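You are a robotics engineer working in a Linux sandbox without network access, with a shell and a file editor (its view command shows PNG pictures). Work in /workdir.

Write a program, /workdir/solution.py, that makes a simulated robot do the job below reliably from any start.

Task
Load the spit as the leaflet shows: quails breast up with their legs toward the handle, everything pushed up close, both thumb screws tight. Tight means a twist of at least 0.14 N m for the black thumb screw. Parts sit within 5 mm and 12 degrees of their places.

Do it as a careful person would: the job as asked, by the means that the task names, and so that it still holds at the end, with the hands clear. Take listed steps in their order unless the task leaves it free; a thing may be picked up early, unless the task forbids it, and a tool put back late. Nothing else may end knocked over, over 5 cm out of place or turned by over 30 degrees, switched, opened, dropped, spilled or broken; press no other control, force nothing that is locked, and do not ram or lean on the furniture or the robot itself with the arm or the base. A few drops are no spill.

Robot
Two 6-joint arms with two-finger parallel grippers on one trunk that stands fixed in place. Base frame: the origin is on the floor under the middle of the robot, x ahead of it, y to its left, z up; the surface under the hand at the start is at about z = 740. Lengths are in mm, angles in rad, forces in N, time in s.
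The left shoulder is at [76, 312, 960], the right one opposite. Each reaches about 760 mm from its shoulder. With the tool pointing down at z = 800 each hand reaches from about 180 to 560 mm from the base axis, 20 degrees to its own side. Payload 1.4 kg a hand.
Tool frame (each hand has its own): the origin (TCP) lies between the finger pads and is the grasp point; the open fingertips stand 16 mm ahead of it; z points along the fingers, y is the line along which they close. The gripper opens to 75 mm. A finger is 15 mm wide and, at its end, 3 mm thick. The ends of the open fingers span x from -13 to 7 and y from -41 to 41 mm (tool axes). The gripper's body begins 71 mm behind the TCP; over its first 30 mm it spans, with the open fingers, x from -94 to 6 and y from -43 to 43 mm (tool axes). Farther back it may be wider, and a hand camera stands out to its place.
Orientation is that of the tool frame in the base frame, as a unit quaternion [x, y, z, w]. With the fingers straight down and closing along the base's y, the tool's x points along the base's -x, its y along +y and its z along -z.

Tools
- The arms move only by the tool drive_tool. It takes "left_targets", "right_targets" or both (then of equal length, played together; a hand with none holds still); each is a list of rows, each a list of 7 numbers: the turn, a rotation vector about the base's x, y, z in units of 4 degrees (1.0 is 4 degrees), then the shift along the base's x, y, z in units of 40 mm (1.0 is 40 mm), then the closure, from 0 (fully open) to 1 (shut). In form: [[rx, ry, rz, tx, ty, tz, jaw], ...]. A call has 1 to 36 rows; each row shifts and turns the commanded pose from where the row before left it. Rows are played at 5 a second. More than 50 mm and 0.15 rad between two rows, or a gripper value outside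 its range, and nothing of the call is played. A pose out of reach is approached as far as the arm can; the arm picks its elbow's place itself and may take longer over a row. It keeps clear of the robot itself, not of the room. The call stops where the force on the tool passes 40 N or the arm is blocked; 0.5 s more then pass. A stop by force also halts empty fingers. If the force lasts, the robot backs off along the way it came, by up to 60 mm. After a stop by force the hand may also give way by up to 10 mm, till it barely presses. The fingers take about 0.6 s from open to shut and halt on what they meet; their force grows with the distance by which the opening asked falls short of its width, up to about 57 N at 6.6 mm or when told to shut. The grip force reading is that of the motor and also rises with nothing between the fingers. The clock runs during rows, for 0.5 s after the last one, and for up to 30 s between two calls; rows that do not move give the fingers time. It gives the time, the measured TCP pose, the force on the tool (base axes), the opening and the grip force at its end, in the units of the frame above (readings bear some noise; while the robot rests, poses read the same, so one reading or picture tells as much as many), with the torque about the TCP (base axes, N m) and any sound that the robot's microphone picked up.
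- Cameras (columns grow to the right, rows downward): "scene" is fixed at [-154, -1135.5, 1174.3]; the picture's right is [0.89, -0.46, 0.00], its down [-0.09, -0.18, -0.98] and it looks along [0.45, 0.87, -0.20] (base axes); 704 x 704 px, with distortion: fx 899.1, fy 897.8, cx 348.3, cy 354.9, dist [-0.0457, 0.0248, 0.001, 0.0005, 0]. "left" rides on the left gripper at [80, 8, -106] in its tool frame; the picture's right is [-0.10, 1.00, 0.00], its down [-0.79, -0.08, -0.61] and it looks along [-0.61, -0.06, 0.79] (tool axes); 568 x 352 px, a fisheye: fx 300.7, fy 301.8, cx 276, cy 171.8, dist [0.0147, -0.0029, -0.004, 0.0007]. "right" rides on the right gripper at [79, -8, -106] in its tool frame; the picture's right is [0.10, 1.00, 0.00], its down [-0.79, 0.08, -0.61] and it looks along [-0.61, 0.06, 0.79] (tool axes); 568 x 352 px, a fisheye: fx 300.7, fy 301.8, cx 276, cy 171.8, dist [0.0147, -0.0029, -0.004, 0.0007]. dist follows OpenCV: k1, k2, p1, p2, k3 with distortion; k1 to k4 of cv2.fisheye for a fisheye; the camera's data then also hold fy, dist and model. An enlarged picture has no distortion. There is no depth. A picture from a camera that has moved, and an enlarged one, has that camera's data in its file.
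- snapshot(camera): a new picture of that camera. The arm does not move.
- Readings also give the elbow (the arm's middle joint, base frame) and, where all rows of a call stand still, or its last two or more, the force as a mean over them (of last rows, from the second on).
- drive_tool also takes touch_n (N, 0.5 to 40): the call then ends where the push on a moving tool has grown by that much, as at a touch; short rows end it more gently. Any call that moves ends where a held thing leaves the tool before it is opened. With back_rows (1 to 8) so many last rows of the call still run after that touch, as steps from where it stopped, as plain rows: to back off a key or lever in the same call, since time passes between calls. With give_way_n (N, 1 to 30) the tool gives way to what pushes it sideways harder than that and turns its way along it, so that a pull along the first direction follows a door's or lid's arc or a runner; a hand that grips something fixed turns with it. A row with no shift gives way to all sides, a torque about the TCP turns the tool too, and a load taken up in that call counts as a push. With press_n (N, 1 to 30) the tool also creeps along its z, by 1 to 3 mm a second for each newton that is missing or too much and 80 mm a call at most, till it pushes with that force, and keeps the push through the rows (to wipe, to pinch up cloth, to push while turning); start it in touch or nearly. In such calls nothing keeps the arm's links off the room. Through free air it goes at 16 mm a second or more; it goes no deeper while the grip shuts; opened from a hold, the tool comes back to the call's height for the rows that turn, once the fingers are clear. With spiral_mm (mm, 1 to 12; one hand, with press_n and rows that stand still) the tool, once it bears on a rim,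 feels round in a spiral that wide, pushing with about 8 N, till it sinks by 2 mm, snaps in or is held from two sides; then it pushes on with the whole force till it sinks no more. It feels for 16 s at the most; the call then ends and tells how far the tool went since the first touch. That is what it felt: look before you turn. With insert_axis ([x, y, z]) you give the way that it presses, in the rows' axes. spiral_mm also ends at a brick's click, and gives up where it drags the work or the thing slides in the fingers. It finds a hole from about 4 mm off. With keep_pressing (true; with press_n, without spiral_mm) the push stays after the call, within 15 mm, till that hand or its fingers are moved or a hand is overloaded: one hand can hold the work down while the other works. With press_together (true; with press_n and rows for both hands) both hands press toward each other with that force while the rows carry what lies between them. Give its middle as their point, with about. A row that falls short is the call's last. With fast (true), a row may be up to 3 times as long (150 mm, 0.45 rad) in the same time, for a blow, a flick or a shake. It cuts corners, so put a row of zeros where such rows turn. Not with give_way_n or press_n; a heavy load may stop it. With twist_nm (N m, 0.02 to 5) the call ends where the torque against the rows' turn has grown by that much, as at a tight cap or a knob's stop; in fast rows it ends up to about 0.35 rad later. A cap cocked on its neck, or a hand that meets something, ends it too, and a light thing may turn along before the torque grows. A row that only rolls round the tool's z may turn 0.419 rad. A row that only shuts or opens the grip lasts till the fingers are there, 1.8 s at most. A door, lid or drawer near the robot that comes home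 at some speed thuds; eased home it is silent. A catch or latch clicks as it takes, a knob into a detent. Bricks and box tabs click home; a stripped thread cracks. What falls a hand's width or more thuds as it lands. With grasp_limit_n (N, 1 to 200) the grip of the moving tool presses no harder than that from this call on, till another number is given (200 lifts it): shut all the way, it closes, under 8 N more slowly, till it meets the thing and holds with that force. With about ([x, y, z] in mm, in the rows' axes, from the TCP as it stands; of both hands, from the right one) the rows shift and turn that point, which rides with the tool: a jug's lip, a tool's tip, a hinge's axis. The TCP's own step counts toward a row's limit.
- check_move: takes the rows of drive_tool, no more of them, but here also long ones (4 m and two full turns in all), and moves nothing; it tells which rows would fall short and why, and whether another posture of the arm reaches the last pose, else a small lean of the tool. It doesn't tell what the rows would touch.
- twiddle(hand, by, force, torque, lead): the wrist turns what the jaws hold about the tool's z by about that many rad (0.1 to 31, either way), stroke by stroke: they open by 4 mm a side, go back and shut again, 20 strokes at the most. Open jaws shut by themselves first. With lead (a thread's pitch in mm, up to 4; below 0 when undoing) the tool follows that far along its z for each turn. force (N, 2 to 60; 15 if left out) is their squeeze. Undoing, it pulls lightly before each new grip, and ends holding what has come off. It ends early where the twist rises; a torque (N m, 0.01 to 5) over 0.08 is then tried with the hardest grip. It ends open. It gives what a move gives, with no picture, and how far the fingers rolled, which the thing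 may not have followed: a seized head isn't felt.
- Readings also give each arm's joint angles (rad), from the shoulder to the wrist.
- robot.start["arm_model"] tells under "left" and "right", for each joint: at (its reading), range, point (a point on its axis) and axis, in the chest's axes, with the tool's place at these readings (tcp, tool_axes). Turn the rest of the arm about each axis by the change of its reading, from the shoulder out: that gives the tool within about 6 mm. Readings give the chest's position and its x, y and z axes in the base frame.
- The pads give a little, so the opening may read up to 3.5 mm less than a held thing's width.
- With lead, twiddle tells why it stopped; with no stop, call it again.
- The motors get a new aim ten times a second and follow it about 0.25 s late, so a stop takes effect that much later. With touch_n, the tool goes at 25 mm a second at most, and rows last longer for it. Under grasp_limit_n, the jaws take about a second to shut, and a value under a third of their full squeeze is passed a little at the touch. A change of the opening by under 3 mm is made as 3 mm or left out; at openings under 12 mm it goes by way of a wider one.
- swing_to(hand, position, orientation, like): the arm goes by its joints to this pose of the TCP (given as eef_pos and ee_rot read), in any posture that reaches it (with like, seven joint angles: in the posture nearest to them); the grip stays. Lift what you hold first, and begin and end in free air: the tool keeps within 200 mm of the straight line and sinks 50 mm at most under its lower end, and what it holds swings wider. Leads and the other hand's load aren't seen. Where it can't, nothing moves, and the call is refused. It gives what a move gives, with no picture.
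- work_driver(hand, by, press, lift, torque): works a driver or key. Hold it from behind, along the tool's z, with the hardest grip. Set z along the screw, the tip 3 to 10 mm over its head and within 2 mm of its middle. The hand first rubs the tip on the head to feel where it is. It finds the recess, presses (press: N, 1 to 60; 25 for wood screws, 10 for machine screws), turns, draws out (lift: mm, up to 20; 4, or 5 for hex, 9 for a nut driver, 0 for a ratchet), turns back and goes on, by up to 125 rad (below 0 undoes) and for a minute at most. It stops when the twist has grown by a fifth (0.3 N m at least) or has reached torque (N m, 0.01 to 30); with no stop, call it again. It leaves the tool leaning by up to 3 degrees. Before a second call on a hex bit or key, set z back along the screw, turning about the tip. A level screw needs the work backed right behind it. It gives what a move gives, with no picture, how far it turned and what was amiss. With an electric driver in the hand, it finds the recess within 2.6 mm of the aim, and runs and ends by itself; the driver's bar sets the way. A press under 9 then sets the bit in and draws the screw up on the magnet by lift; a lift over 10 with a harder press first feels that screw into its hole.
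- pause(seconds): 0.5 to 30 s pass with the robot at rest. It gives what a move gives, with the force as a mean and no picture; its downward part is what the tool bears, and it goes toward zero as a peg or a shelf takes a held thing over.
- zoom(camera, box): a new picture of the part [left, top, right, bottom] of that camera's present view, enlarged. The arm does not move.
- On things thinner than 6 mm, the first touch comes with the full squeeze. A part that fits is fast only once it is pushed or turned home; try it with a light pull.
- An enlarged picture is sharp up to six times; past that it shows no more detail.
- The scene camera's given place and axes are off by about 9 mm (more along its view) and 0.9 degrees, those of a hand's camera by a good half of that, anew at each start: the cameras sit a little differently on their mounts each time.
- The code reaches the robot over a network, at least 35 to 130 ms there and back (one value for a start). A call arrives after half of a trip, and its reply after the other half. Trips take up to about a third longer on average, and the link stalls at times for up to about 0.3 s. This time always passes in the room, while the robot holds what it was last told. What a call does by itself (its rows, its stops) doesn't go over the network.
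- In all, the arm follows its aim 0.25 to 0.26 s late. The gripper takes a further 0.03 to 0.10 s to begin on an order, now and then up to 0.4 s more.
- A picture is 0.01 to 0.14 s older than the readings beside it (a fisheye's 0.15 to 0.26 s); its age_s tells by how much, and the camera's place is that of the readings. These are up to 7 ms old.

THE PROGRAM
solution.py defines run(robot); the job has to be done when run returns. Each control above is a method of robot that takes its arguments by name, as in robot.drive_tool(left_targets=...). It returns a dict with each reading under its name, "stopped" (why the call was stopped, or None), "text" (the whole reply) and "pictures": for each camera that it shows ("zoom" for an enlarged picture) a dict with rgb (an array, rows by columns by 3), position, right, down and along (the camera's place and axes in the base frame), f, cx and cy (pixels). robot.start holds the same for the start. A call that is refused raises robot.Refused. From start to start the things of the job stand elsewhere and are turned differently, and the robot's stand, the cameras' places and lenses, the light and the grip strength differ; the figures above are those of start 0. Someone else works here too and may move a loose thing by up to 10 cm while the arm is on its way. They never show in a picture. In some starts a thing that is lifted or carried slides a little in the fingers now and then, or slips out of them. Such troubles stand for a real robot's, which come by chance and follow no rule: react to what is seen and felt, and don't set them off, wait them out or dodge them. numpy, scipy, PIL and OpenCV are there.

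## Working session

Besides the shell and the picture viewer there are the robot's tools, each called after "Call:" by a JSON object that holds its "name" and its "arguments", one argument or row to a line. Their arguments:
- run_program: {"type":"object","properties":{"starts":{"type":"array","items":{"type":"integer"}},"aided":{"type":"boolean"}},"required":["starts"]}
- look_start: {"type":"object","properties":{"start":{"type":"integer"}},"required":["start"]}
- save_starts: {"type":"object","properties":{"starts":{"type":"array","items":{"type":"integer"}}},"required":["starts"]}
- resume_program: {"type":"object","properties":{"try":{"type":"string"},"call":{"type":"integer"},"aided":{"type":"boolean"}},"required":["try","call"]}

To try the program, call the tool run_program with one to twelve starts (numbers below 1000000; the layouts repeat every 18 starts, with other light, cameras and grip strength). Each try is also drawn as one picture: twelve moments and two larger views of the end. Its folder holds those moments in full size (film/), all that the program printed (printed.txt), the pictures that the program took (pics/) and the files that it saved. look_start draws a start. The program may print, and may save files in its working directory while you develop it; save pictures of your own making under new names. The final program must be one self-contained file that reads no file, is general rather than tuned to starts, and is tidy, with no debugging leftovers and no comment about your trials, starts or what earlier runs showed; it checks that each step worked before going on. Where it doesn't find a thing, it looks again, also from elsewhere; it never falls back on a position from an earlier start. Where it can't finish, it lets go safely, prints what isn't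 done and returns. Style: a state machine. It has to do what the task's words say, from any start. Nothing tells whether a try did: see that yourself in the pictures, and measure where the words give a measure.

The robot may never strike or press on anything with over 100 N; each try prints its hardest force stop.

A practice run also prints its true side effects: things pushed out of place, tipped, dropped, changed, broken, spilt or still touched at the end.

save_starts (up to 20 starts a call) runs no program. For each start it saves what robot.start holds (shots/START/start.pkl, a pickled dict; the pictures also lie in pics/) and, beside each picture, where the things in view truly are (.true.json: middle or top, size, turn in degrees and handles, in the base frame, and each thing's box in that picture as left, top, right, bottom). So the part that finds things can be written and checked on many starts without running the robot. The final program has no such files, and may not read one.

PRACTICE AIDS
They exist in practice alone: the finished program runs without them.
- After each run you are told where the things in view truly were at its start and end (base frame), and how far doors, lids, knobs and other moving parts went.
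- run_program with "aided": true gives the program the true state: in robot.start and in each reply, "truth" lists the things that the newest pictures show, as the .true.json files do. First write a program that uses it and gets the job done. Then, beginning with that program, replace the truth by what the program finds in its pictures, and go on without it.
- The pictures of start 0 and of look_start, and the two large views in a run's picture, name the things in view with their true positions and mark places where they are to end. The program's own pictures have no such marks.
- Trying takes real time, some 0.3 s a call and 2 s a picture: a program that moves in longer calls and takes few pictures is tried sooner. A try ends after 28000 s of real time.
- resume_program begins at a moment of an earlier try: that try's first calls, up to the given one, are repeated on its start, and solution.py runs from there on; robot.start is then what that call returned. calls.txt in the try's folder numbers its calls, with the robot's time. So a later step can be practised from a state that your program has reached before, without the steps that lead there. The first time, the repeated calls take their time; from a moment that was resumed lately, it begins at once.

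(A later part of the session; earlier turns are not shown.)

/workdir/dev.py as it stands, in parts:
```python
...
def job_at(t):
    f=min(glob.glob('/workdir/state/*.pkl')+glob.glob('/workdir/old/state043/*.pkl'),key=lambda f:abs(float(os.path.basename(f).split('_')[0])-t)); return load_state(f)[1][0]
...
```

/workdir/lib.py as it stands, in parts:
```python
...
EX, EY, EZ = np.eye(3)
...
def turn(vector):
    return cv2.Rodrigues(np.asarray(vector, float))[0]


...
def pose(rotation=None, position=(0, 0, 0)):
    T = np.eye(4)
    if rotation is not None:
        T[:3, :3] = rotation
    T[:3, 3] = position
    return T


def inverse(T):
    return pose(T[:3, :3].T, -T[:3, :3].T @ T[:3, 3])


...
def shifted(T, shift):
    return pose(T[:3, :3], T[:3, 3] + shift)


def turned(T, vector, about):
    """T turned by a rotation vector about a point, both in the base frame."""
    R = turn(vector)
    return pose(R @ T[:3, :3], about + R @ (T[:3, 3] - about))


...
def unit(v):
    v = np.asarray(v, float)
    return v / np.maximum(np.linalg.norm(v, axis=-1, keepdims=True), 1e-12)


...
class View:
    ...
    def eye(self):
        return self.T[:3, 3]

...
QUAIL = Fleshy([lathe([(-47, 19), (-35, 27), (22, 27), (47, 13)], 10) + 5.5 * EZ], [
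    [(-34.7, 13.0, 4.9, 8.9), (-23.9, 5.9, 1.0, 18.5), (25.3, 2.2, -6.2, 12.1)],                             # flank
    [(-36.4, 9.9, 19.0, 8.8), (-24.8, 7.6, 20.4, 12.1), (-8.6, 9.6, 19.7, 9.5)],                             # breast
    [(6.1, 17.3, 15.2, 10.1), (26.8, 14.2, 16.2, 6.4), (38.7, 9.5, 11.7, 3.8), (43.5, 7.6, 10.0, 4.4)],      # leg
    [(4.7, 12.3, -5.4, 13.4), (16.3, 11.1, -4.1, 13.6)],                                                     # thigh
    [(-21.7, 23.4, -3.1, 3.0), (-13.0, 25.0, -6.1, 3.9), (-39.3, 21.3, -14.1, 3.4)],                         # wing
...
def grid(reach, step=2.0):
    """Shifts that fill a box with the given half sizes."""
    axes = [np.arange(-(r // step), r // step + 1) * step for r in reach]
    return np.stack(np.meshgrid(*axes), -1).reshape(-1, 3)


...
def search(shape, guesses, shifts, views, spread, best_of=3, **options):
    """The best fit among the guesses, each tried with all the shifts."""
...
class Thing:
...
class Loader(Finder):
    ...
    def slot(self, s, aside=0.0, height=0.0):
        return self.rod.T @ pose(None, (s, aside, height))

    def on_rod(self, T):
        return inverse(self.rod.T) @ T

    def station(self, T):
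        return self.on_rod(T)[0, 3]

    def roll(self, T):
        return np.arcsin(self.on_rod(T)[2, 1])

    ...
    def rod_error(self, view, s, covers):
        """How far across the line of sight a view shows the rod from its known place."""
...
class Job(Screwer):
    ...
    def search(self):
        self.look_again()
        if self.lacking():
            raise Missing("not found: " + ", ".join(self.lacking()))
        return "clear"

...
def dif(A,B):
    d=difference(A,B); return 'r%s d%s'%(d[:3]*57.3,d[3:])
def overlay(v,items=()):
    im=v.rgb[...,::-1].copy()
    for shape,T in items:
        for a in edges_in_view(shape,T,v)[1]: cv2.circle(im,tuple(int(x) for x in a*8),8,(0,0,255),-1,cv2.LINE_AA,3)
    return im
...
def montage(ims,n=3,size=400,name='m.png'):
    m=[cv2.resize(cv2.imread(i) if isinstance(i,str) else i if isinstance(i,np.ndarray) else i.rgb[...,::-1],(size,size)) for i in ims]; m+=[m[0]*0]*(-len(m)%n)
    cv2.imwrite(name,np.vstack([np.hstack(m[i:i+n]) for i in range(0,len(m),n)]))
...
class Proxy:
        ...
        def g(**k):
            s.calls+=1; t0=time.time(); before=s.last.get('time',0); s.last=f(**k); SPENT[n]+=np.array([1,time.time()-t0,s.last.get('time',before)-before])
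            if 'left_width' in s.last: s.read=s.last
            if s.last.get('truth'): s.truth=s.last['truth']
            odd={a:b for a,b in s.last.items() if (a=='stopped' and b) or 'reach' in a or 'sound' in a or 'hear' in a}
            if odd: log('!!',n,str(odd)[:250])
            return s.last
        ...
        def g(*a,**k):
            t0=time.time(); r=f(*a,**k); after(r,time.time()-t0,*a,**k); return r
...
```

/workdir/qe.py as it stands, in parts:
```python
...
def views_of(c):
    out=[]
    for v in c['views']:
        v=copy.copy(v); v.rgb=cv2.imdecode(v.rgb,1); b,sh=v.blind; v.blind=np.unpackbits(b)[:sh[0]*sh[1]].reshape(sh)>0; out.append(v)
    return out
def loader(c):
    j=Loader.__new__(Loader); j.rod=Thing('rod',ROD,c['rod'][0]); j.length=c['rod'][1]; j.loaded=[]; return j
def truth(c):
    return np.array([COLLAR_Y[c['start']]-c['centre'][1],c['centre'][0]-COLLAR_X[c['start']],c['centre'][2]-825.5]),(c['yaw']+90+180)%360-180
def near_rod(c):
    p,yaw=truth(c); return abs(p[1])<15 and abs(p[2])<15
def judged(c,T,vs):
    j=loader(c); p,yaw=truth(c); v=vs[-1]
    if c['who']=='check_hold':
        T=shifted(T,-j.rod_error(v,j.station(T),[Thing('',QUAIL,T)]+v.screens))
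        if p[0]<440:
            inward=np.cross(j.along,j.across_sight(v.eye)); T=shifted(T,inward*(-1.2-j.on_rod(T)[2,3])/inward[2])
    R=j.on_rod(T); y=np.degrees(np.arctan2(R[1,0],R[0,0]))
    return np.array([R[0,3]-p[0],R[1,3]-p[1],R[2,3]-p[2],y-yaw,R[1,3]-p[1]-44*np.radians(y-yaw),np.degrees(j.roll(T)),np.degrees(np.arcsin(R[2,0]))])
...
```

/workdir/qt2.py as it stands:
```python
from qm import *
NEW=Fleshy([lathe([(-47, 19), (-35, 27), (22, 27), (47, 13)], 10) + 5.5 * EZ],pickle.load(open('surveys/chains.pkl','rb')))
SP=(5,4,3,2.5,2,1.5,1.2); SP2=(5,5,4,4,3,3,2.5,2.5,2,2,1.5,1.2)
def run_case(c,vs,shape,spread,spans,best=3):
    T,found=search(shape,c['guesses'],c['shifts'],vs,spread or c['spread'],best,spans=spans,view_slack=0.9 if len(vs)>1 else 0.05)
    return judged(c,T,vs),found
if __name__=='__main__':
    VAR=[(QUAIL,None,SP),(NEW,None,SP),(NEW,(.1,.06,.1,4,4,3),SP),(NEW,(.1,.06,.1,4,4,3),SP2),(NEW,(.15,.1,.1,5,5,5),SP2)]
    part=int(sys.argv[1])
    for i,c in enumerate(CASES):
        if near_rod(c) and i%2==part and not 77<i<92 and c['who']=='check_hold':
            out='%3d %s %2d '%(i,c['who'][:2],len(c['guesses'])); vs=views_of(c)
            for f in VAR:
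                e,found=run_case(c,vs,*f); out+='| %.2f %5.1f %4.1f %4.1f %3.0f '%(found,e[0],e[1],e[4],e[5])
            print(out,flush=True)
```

```bash
cd /workdir && cat > qt4.py <<'EOF'
from qt2 import *
SPR=(.15,.1,.1,5,5,5)
for i in map(int,sys.argv[1:]):
    c=CASES[i]; vs=views_of(c); j=loader(c); g=c['guesses'][len(c['guesses'])//25*2]
    arm=[a for a in job_at(1).arms][0] if 0 else None
    R=j.rod.T[:3,:3]
    for shape in (QUAIL,NEW):
        t0=time.time()
        G=[turned(turned(turned(g,a*R[:,2],g[:3,3]),b*R[:,1],g[:3,3]),r*R[:,0],g[:3,3]) for a in(0,-.12,.12) for b in(0,-.15,.15,-.3,.3) for r in(0,-.2,.2,-.4,.4)]
        T,f=search(shape,G,grid([15,9,9],1.5)@R.T,vs,SPR,8,spans=SP2,view_slack=.05)
        print(i,c['run'],c['file'][-30:],'%.2f'%f,judged(c,T,vs),'from guess',dif(inverse(g)@T,np.eye(4)),'%.1fs'%(time.time()-t0),c['truth'])
    cv2.imwrite(f'/tmp/q{i}.png',overlay(vs[0],[(NEW,T)]))
montage([f'/tmp/q{i}.png' for i in sys.argv[1:]],3,400,'v/a.png')
EOF
timeout 300 python3 qt4.py 20 22 23 33 113 8
```

```text
20 044_start7 start7/f0310_check_hold_qu.pkl 0.47 [-4.9 -2.5 -0.7  1.5 -3.6 -5.6 -1.8] from guess r[-6.   1.3  6.3] d[-4.9  1.7 -1.5] 1.0s TRUE [543, -40, 825] y-85 t3
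20 044_start7 start7/f0310_check_hold_qu.pkl 0.46 [ -1.6  -3.6  -0.7   3.   -5.9 -10.5   7. ] from guess r[-10.3  -7.8   7.1] d[-1.5  0.7 -7. ] 1.1s TRUE [543, -40, 825] y-85 t3
22 044_start7 start7/f0338_check_hold_qu.pkl 0.52 [ 2.4  0.9  0.3  1.3 -0.1  2.8  1.9] from guess r[ 2.4 -1.8  0.1] d[ 3.1  2.3 -4.1] 0.7s TRUE [538, -40, 824] y-89 t0
22 044_start7 start7/f0338_check_hold_qu.pkl 0.46 [ 0.7  1.   0.3  1.5 -0.1  5.4 -1.4] from guess r[5.  1.5 0.2] d[ 1.4  1.8 -2.2] 0.8s TRUE [538, -40, 824] y-89 t0
23 044_start7 start7/f0346_check_hold_qu.pkl 0.43 [ -6.7  13.    0.3  11.4   4.3  13.6 -14.6] from guess r[13.7 14.9  2.9] d[13.5  7.2  9.6] 0.9s TRUE [536, 187, 824] y-96 t8
23 044_start7 start7/f0346_check_hold_qu.pkl 0.39 [-14.3   4.8   0.3   3.2   2.4  14.4 -10.1] from guess r[15.3  9.4 -4.8] d[ 5.8 -0.8  9.2] 1.0s TRUE [536, 187, 824] y-96 t8
33 044_start8 start8/f0328_check_hold_qu.pkl 0.42 [ -7.7  -3.9   0.3  -4.2  -0.6 -12.1 -16. ] from guess r[-9.8 16.9 -8.6] d[11.9 -7.1 10. ] 0.9s TRUE [534, 186, 824] y-96 t5
33 044_start8 start8/f0328_check_hold_qu.pkl 0.44 [-12.    4.9   0.3   8.7  -1.8  -1.9 -17.7] from guess r[-1.1 17.4  2.8] d[7.6 3.3 7.2] 1.0s TRUE [534, 186, 824] y-96 t5
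113 045_start17 tart17/f0917_check_hold_qu.pkl 0.55 [  5.6   5.2  -0.7 -14.5  16.4  24.1  12.9] from guess r[ 21.9 -15.9 -11.8] d[4.2 4.3 0.2] 0.7s TRUE [591, -52, 825] y-91 t8
113 045_start17 tart17/f0917_check_hold_qu.pkl 0.57 [ 3.3 -0.5 -0.7 -4.5  3.  -2.7 10.3] from guess r[ -4.1 -10.1  -5.2] d[ 2.  -1.6  0.6] 1.1s TRUE [591, -52, 825] y-91 t8
8 043_start7 start7/f0596_check_hold_qu.pkl 0.54 [ 2.7  1.2 -0.7 -6.1  5.9 -0.1 -7.9] from guess r[ 1.7  8.4 -5.2] d[-0.1  1.   2.5] 0.8s TRUE [536, 209, 825] y-89 t4
8 043_start7 start7/f0596_check_hold_qu.pkl 0.50 [ 1.3  1.  -0.7 -6.8  6.2 -1.1 -9.4] from guess r[ 0.8  9.9 -5.8] d[-1.5  0.6  2.8] 1.2s TRUE [536, 209, 825] y-89 t4
```

View /workdir/v/a.png

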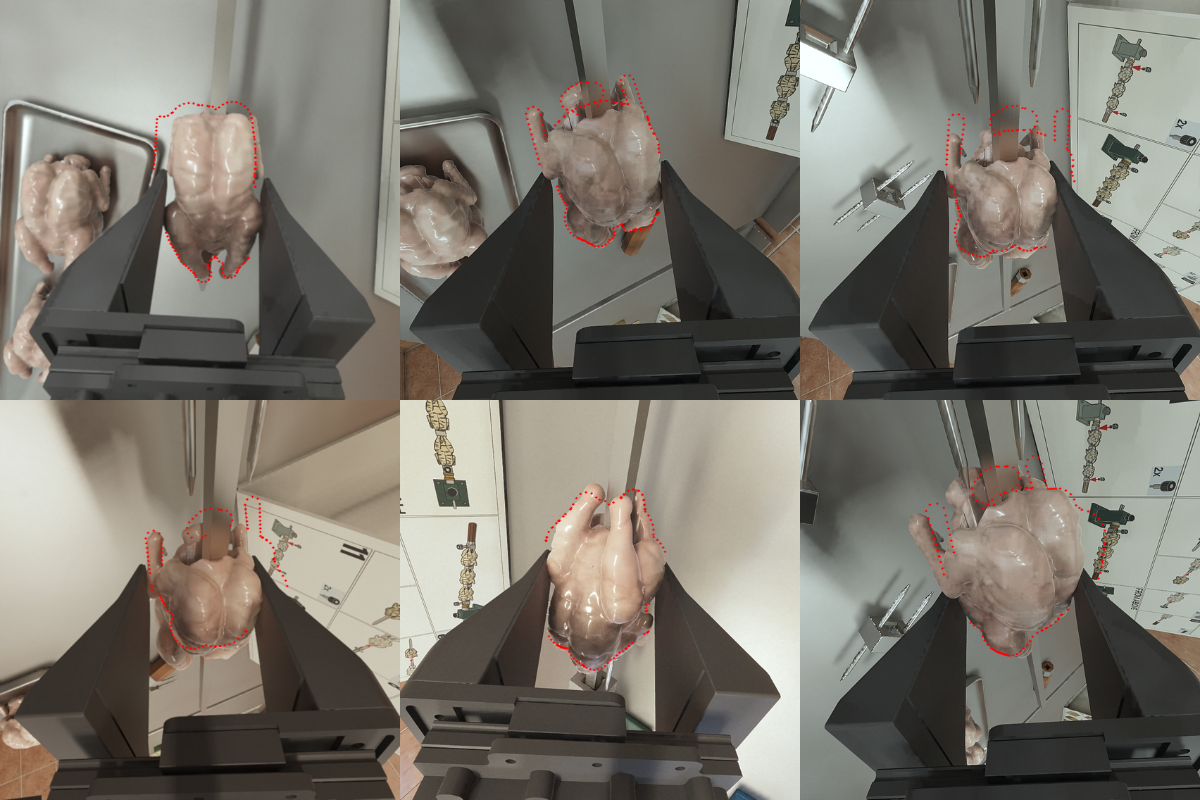

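```bash
cd /workdir && cat > qt5.py <<'EOF'
from qt2 import *
def onrod(c,shape,spread,best=5,spans=SP2,yaws=(0,-.07,.07),rolls=(0,-.2,.2)):
    vs=views_of(c); j=loader(c); g=c['guesses'][len(c['guesses'])//25*2 if c['who']=='check_hold' else 0]; s=j.station(g); p,yaw=truth(c)
    if c['who']=='check_hold':
        v=vs[0]; v.T=shifted(v.T,-j.rod_error(v,s,[Thing('',QUAIL,g)]+v.screens))
    G=[j.slot(s,0,-1.5)@pose(turn(y*EZ)@turn(r*EX)) for y in yaws for r in rolls]
    T,f=search(shape,G,grid([14,9,0],1.0)@j.rod.T[:3,:3].T,vs,spread,best,spans=spans,view_slack=.05 if len(vs)==1 else .9)
    R=j.on_rod(T); y=np.degrees(np.arctan2(R[1,0],R[0,0]))
    return f,np.array([R[0,3]-p[0],R[1,3]-p[1],R[1,3]-p[1]-44*np.radians(y-yaw),np.degrees(j.roll(T)),R[2,3]]),j.rod.T[:3,:3].T@unit(T[:3,3]-vs[-1].eye)
if __name__=='__main__':
    part=int(sys.argv[1]); who=sys.argv[2]
    VAR=[(QUAIL,(.15,.02,.1,5,5,1.5)),(NEW,(.15,.02,.1,5,5,1.5)),(NEW,(.15,.01,.1,5,5,3))]
    for i,c in enumerate(CASES):
        if near_rod(c) and i%2==part and c['who']==who and truth(c)[0][0]<440:
            out='%3d '%i
            for f in VAR:
                found,e,look=onrod(c,*f); out+='| %.2f %5.1f %4.1f %4.1f %3.0f %4.1f'%(found,*e)
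            print(out,np.round(look,1),truth(c)[0],truth(c)[1],c['tilt'],flush=True)
EOF
(timeout 400 python3 qt5.py 0 check_hold > /tmp/q0.txt &  timeout 400 python3 qt5.py 1 check_hold > /tmp/q1.txt; wait); sort -n /tmp/q0.txt /tmp/q1.txt
```

```text
  4 | 0.52   4.4 -0.2 -2.4   7 -2.2| 0.62   4.5 -0.1 -0.4   1 -2.0| 0.64   4.8 -0.1 -0.4   1 -2.4 [ 0.6  0.  -0.8] [411.   -2.    0.5] 0.0 1.0
  7 | 0.61   2.6 -0.5 -0.2  -1 -1.4| 0.51   2.3 -0.8 -0.7  -0 -1.1| 0.49   2.7  1.0 -0.4  -0 -1.8 [ 0.8  0.3 -0.5] [411.    4.   -1.5] 2.0 3.0
  8 | 0.54   2.4 -1.3 -0.6  -1 -1.3| 0.46   5.7 -0.9 -1.2  -0 -1.7| 0.45   5.8 -0.8 -1.0  -1 -1.8 [ 0.8  0.3 -0.5] [131.   -4.   -0.5] 1.0 4.0
  9 | 0.53   1.2 -0.8 -3.4  -2 -1.1| 0.41   3.0 -0.2 -1.5  -0 -1.5| 0.41   2.9 -0.2 -1.3  -0 -1.5 [ 0.8  0.3 -0.5] [93.  -1.   0.5] -1.0 4.0
 15 | 0.57   1.0  0.5 -0.9   6 -2.3| 0.58   3.4  0.4  0.4  -1 -3.3| 0.58   3.8  0.4  0.5  -0 -3.7 [ 0.7  0.  -0.7] [373.    2.   -1.5] 0.0 1.0
 20 | 0.50  -2.3 -1.3 -1.5  -3 -1.7| 0.45  -1.6 -0.8 -0.9  -2 -2.5| 0.56  -0.3 -0.7 -0.5  -3 -4.1 [ 0.3  0.  -0.9] [380.    3.   -0.5] 5.0 3.0
 22 | 0.45  -1.1  1.9  0.1   7 -2.2| 0.40  -1.9  1.8 -2.9   1 -1.4| 0.39   1.1  2.2 -0.8   1 -2.9 [ 0.8  0.2 -0.6] [380.   -2.   -1.5] 1.0 0.0
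 23 | 0.43 -22.6  8.1  1.6  18 -1.4| 0.31 -21.8  9.7  7.0  12 -1.2| 0.31 -22.0  9.8  6.8  12 -1.1 [ 0.8  0.3 -0.5] [153.   -4.   -1.5] -6.0 8.0
 30 | 0.67   3.8 -0.4 -0.2   2 -2.2| 0.66   3.6 -0.0  0.8   1 -1.7| 0.66   3.6 -0.1  0.5   2 -1.7 [ 0.3  0.1 -0.9] [373.   -4.   -1.5] -1.0 0.0
 32 | 0.59   4.0  0.6  0.2   1 -2.3| 0.56   3.1  0.5  0.1   1 -2.1| 0.58   3.2  0.6  0.1   1 -2.3 [ 0.8  0.2 -0.6] [372.    3.   -1.5] -4.0 1.0
 33 | 0.39 -17.1  5.9  1.5  -0 -1.1| 0.32 -23.4  2.2 -5.2 -12 -1.2| 0.33 -18.3  5.9  1.1   0 -0.8 [ 0.8  0.3 -0.5] [154.   -6.   -1.5] -6.0 5.0
 37 | 0.54   1.6  0.5  0.7   1 -1.8| 0.56   2.5 -0.3 -0.5  -1 -1.8| 0.57   2.7 -0.5 -1.3   2 -2.1 [ 0.6 -0.  -0.8] [104.   -1.   -1.5] 0.0 0.0
 63 | 0.59   2.4 -0.5 -2.0   4 -2.3| 0.62   2.0 -0.6 -0.9  -1 -1.9| 0.65   2.3 -0.6 -0.9  -1 -2.2 [ 0.6  0.  -0.8] [398.   -4.   -1.5] 1.0 1.0
 65 | 0.57   0.7 -1.1 -0.1   2 -2.1| 0.51   1.6 -0.4 -0.0   2 -1.9| 0.51   1.8 -0.3  0.2   3 -2.0 [ 0.8  0.4 -0.5] [398.   -1.   -1.5] 0.0 2.0
 66 | 0.51   1.3  0.8  1.4   4 -0.9| 0.50   4.3  1.2  1.9   2 -1.2| 0.49   3.9  1.0  1.7   1 -0.9 [ 0.8  0.4 -0.5] [133.    1.   -1.5] 0.0 2.0
 73 | 0.58   1.6 -0.8 -1.8   6 -2.4| 0.54   1.0 -0.3 -0.1   1 -1.7| 0.51   1.9 -0.6 -0.6  -0 -2.5 [ 0.6  0.  -0.8] [384.   -3.   -1.5] 0.0 0.0
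 75 | 0.57  -0.6 -1.1 -5.6 -11 -1.6| 0.66  -2.3  0.2 -0.5  -1 -2.1| 0.63  -4.3  0.7  0.7  -1 -3.7 [-0.9  0.  -0.4] [385.    1.   -1.5] -6.0 1.0
 76 | 0.42  -1.5 -0.3 -3.0  -9 -1.7| 0.50  -2.9 -1.0 -4.9  -3 -2.2| 0.52  -3.2 -1.0 -5.6  -4 -2.5 [-0.9 -0.  -0.4] [246.    1.   -0.5] -4.0 3.0
 78 | 0.63   1.2 -1.6 -2.0  -7 -0.9| 0.60   2.1 -1.0 -0.9  -5 -1.8| 0.62   2.3 -1.0 -1.0  -5 -1.8 [ 0.6  0.2 -0.8] [219.    8.   -1.5] -3.0 6.0
 79 | 0.63   1.2 -1.6 -1.8  -7 -1.7| 0.60   1.5 -0.8 -1.1  -4 -2.1| 0.60   2.2 -0.8 -1.0  -5 -2.5 [ 0.6  0.2 -0.8] [219.    8.   -1.5] -3.0 6.0
 81 | 0.55   2.6 -0.6 -1.2  -2 -1.4| 0.62   2.8 -0.6 -1.2  -3 -1.5| 0.60   2.8 -0.6 -1.3  -2 -1.3 [ 0.6  0.2 -0.8] [220.    7.   -1.5] -5.0 4.0
 83 | 0.55   2.0 -0.5  0.2   1 -1.1| 0.61   1.6 -0.4 -0.1   2 -1.2| 0.60   1.5 -0.4 -0.2   2 -1.1 [ 0.6  0.2 -0.8] [214.    9.   -1.5] -1.0 0.0
 84 | 0.53   0.2 -0.7 -0.7  -0 -1.8| 0.56   0.1 -0.6 -0.7   1 -2.1| 0.60   0.2 -0.5 -0.5   1 -2.2 [ 0.6  0.2 -0.8] [214.    9.   -1.5] -1.0 1.0
 86 | 0.57   1.6 -0.5 -0.3  -5 -1.4| 0.62   1.1 -0.2 -0.2  -4 -1.3| 0.63   1.0 -0.2 -0.3  -4 -1.2 [ 0.6  0.2 -0.8] [219.    8.   -1.5] -2.0 6.0
 88 | 0.59   2.0 -0.1  0.5  -3 -1.6| 0.69   1.4 -0.0  0.5  -3 -1.7| 0.67   1.3  0.0  0.3  -2 -1.6 [ 0.6  0.2 -0.8] [215.    8.   -1.5] -1.0 4.0
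 90 | 0.51   2.1 -0.0 -0.5   1 -1.4| 0.62   2.7  0.3  0.0   1 -1.6| 0.62   2.7  0.3  0.0   1 -1.7 [ 0.6  0.2 -0.8] [216.    5.   -1.5] -7.0 0.0
 97 | 0.58   1.9  1.3  0.6   8 -2.4| 0.52   1.1  1.4  2.0   2 -1.6| 0.54   2.1  1.4  1.4   3 -2.6 [ 0.5  0.2 -0.8] [305.   -1.   -0.5] 0.0 3.0
 99 | 0.51   2.4  0.8  2.3   6 -1.4| 0.45   1.0  1.5  3.3  -1 -1.4| 0.44  -0.2  1.4  0.9  -7 -3.0 [-0.8  0.5 -0.4] [305.    4.   -1.5] -1.0 4.0
100 | 0.55   1.2  0.3  1.0  -6 -2.1| 0.55   1.5  0.7  1.1  -4 -1.9| 0.58   0.1  1.4  1.0  -6 -3.2 [-0.8  0.4 -0.4] [132.    0.   -0.5] 0.0 6.0
107 | 0.47   0.4  1.2  3.7 -10 -1.7| 0.43   0.2  1.5  1.8   1 -2.7| 0.51   1.0  1.6  1.9   0 -3.9 [ 0.6  0.3 -0.8] [292.    0.   -1.5] 0.0 1.0
109 | 0.57   2.0  2.2  0.2   7 -2.9| 0.52   2.0  0.9  2.1  -6 -1.8| 0.72   2.1  2.9  2.1   4 -4.7 [ 0.2  0.5 -0.8] [291.    1.   -1.5] -1.0 0.0
110 | 0.49   1.5  2.0 -0.3  11 -1.6| 0.57   1.0 -2.4 -4.5  -8 -1.1| 0.71   1.0  2.7  2.5   4 -4.8 [ 0.3  0.5 -0.8] [244.    2.   -1.5] -2.0 0.0
112 | 0.44   4.5 -2.3 -3.9   1 -2.0| 0.42   6.8 -0.8  0.9  12 -1.8| 0.50   3.1  2.0  1.2  11 -3.6 [-0.5  0.5 -0.7] [241.    2.   -1.5] -3.0 1.0
113 | 0.51   2.1 -1.4 -0.9 -10 -2.4| 0.45   1.2  1.0  2.8  -1 -1.7| 0.45   1.1  1.0  2.8  -2 -1.9 [-0.6  0.4 -0.7] [242.    1.   -0.5] -1.0 8.0
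```

```bash
cd /workdir && cat > qt5.py <<'EOF'
from qt2 import *
def onrod(c,shape,spread,best=6,spans=SP2,yaws=(0,-.07,.07),rolls=(0,-.2,.2),reach=[26,9,4]):
    vs=views_of(c); j=loader(c); g=c['guesses'][len(c['guesses'])//25*2 if c['who']=='check_hold' else 0]; s=j.station(g); p,yaw=truth(c)
    G=[j.slot(s,0,-1.5)@pose(turn(y*EZ)@turn(r*EX)) for y in yaws for r in rolls]
    T,f=search(shape,G,grid(reach,1.3)@j.rod.T[:3,:3].T,vs,spread,best,spans=spans,view_slack=.05 if len(vs)==1 else .9)
    return f,judged(c,T,vs)[[0,1,4,5,6]],j.rod.T[:3,:3].T@unit(T[:3,3]-vs[-1].eye)
if __name__=='__main__':
    part=int(sys.argv[1]); who=sys.argv[2]; E=[]
    VAR=[(QUAIL,(.15,.02,.1,5,5,5)),(NEW,(.15,.02,.1,5,5,5)),(QUAIL,(.15,.04,.1,5,5,5)),(NEW,(.15,.04,.1,5,5,5))]
    for i,c in enumerate(CASES):
        if near_rod(c) and i%2==part and c['who']==who and truth(c)[0][0]<440:
            out='%3d '%i; E.append([])
            for f in VAR:
                found,e,look=onrod(c,*f); out+='| %.2f %5.1f %4.1f %4.1f %3.0f %2.0f'%(found,*e); E[-1].append(np.abs(e[:3]))
            print(out,np.round(look,1),flush=True)
    print(999,np.minimum(E,4).mean(0).round(2).tolist())
EOF
(timeout 400 python3 qt5.py 0 check_hold > /tmp/q0.txt &  timeout 400 python3 qt5.py 1 check_hold > /tmp/q1.txt; wait); sort -n /tmp/q0.txt /tmp/q1.txt
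```

```text
  4 | 0.58   5.9 -0.2 -0.7   2 -0| 0.63   4.8 -0.1 -0.4   1 -0| 0.59   5.9 -0.2 -0.6   2 -1| 0.63   4.8 -0.1 -0.5   1 -0 [ 0.6  0.  -0.8]
  7 | 0.58   2.7 -1.1 -0.3  -1 -0| 0.52   3.1 -0.5 -0.1  -0  0| 0.55   2.6  0.4 -1.0  -0  0| 0.52   3.2 -0.5 -0.0  -0  0 [ 0.8  0.3 -0.5]
  8 | 0.53   7.5 -1.6 -1.6  -0 -0| 0.45   1.9 -0.4  0.1  -6  1| 0.51   7.5 -1.5 -1.6  -0 -0| 0.44   1.9 -0.5  0.1  -6  1 [ 0.8  0.3 -0.5]
  9 | 0.52   0.7 -0.6 -3.3  -2  0| 0.41   3.3 -0.3 -1.7  -0 -0| 0.54   0.1 -0.3 -0.7  -1 -1| 0.42   2.8 -0.3 -1.5  -0 -0 [ 0.8  0.3 -0.5]
 15 | 0.56   1.2  0.4 -0.9   6 -0| 0.58   3.8  0.4  0.4  -0 -0| 0.58   2.3  0.6  0.9  -2  1| 0.59   2.9  0.3  0.3  -1  0 [ 0.7  0.  -0.7]
 20 | 0.63   0.5 -0.8 -1.0   0 -0| 0.60   0.7 -0.6 -0.7  -0 -0| 0.61   0.4 -0.8 -1.1  -0 -1| 0.63   2.2 -0.3 -0.1   2  1 [ 0.3  0.  -0.9]
 22 | 0.49  -0.1  1.5 -0.2   6 -0| 0.49   2.7  0.3  0.2   1  0| 0.51  -0.3  1.6 -0.2   6 -1| 0.51   2.9  0.2  0.2   1  1 [ 0.8  0.2 -0.6]
 23 | 0.41 -19.4  3.3 -5.4  -9 -0| 0.32 -22.6  9.9  6.7  12  1| 0.42 -19.4  3.3 -5.3  -9  0| 0.33 -22.8  9.9  7.0  12  1 [ 0.8  0.3 -0.5]
 30 | 0.67   4.0 -0.5 -0.3   2  0| 0.66   5.1 -0.6 -0.4   1  0| 0.69   3.9 -0.5 -0.3   2  1| 0.67   5.0 -0.6 -0.4   1  0 [ 0.3  0.1 -0.9]
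 32 | 0.58   4.1  0.2 -0.1   1  0| 0.58   3.4  0.2 -0.2   1  0| 0.57   4.0  0.2 -0.2   1  0| 0.56   3.3  0.2 -0.1   2  1 [ 0.8  0.2 -0.6]
 33 | 0.42  -9.0  2.8  3.4   7 -1| 0.37  -6.5  1.3  2.0  13 -1| 0.41  -8.9  2.8  3.3   7 -1| 0.38  -6.6  1.3  1.9  13 -1 [ 0.8  0.2 -0.5]
 37 | 0.63   4.8 -0.2 -0.5   1 -0| 0.65   2.8 -0.5 -1.5   3  0| 0.63   4.8 -0.2 -0.5   1 -0| 0.62   2.2 -0.8 -2.9   7  1 [ 0.6 -0.1 -0.8]
 63 | 0.66   3.8 -0.6 -1.2   0 -0| 0.67   2.3 -0.6 -0.9  -1  0| 0.67   3.8 -0.5 -0.9  -0 -0| 0.70   2.3 -0.6 -0.9  -1  0 [ 0.6  0.  -0.8]
 65 | 0.57   0.7 -1.2 -1.4   2 -0| 0.51   2.2 -1.1 -0.3   3 -0| 0.55   0.7 -1.2 -1.5   2 -0| 0.51   2.5 -1.4 -0.1   1  0 [ 0.8  0.4 -0.5]
 66 | 0.54   1.8  1.8  2.2   1 -0| 0.49   3.8  1.3  1.8   1 -0| 0.53   2.8  0.6  2.6  -1  1| 0.49   3.8  1.3  1.7   1 -0 [ 0.8  0.4 -0.5]
 73 | 0.66   3.6 -0.9 -1.1   1  0| 0.57   2.1 -0.9 -0.9  -1  0| 0.64   3.6 -0.6 -0.8   1  1| 0.63   2.8 -0.9 -1.0   0  2 [ 0.6  0.  -0.8]
 75 | 0.60  -1.6 -0.3 -1.6  -3  0| 0.53  -4.9 -0.1 -2.7 -10  0| 0.59  -1.6 -0.3 -1.6  -3  0| 0.53  -5.1 -0.1 -3.4 -12 -0 [-0.9  0.  -0.4]
 76 | 0.52  -3.7  0.3  0.2  -1  0| 0.53  -4.8  0.7  1.0   0  0| 0.54  -3.7  0.3  0.1  -1  1| 0.51  -2.7 -1.1 -5.2  -4  0 [-0.9 -0.  -0.4]
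 78 | 0.59   0.6 -1.5 -1.9  -7 -0| 0.58   1.6 -1.0 -1.0  -5  0| 0.59   0.7 -1.5 -1.9  -7 -0| 0.62   1.8 -1.2 -0.8  -6  1 [ 0.6  0.2 -0.8]
 79 | 0.63   0.9 -1.5 -1.9  -7 -0| 0.61   2.4 -1.1 -1.2  -5 -0| 0.60   0.9 -1.5 -1.9  -7 -0| 0.60   2.4 -1.1 -1.1  -5  0 [ 0.6  0.2 -0.8]
 81 | 0.57   2.1 -0.6 -1.3  -2  0| 0.63   2.2 -0.6 -1.2  -3  0| 0.56   2.2 -0.7 -1.3  -2  0| 0.63   2.2 -0.5 -1.2  -3  0 [ 0.6  0.2 -0.8]
 83 | 0.57   1.5 -0.4 -0.4   1 -0| 0.58   1.3 -0.4 -0.3   1  0| 0.57   1.5 -0.4 -0.5   1 -0| 0.59   1.4 -0.4 -0.2   1  0 [ 0.6  0.2 -0.8]
 84 | 0.56   0.2 -0.9 -1.0   0 -0| 0.55   0.2 -0.8 -0.9   1  0| 0.58  -0.3 -1.2 -1.5  -2 -0| 0.57   0.2 -0.7 -0.8   1  0 [ 0.6  0.2 -0.8]
 86 | 0.56   0.3 -0.8 -0.9  -6 -0| 0.60   1.0 -0.4  0.0  -5  0| 0.56   0.3 -0.8 -0.9  -6 -0| 0.61   1.0 -0.3  0.0  -5  0 [ 0.6  0.2 -0.8]
 88 | 0.60   0.6 -0.6 -0.6  -4 -0| 0.69   1.5 -0.1  0.5  -3 -0| 0.59   0.6 -0.6 -0.6  -4 -0| 0.72   1.5 -0.0  0.5  -3  1 [ 0.6  0.2 -0.8]
 90 | 0.55   0.9 -0.4 -1.3  -1  0| 0.61   2.8  0.4  0.2   1  0| 0.55   0.9 -0.4 -1.3  -1  0| 0.63   3.0  0.4  0.1   1  0 [ 0.6  0.2 -0.8]
 97 | 0.59   2.3  0.9  0.2   7  0| 0.55   2.2  0.9  0.9   3  0| 0.59   2.3  0.9  0.2   7  0| 0.62   2.9  0.7  0.3   5  1 [ 0.5  0.2 -0.8]
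 99 | 0.53   2.2  1.3  3.4  -0  0| 0.45   2.3  7.5 11.8   1 -0| 0.52   2.3  1.3  3.4  -0  0| 0.45   2.1  7.5 11.7   1 -0 [-0.8  0.5 -0.4]
100 | 0.64  -0.0 -1.4 -2.0  -6 -0| 0.58  -0.2 -1.0 -1.6  -6 -0| 0.63  -0.0 -1.4 -2.0  -7 -0| 0.58  -0.2 -1.0 -1.6  -6 -0 [-0.8  0.4 -0.4]
107 | 0.58   2.4 -0.3 -1.0   1  0| 0.54   2.0  0.2 -0.2   3  0| 0.60   2.4 -0.3 -1.0   1  0| 0.56   2.4  0.1 -0.1   2  1 [ 0.6  0.3 -0.8]
109 | 0.64   2.2  0.8 -0.2   5  0| 0.71   2.2  0.6  0.0   4  0| 0.65   2.2  0.8 -0.2   5  0| 0.74   2.1  0.5  0.5   3  1 [ 0.2  0.5 -0.8]
110 | 0.60   1.1  0.9 -0.3   6  0| 0.72   1.3  0.4  0.1   4  0| 0.66   1.2  0.7  0.1   4  1| 0.73   1.1  0.4  0.6   3  1 [ 0.3  0.5 -0.8]
112 | 0.65   1.9 -0.8 -2.0   3 -0| 0.58   1.1 -0.0 -0.3  -1 -0| 0.64   2.0 -0.9 -1.7   3  0| 0.60   1.0 -0.2 -0.8  -2  0 [-0.5  0.5 -0.7]
113 | 0.55   0.8 -1.9 -2.2 -11  0| 0.47   2.8  1.7  3.6  11  0| 0.56   1.5 -2.8 -3.0 -12  2| 0.46   3.3 -2.7 -0.5 -11  1 [-0.6  0.4 -0.7]
999 [[1.73, 0.89, 1.02], [2.14, 0.52, 0.58], [1.82, 0.83, 1.03], [2.16, 0.53, 0.77]]
999 [[2.26, 1.06, 1.57], [2.73, 1.07, 1.44], [2.34, 1.05, 1.47], [2.74, 1.12, 1.33]]
```

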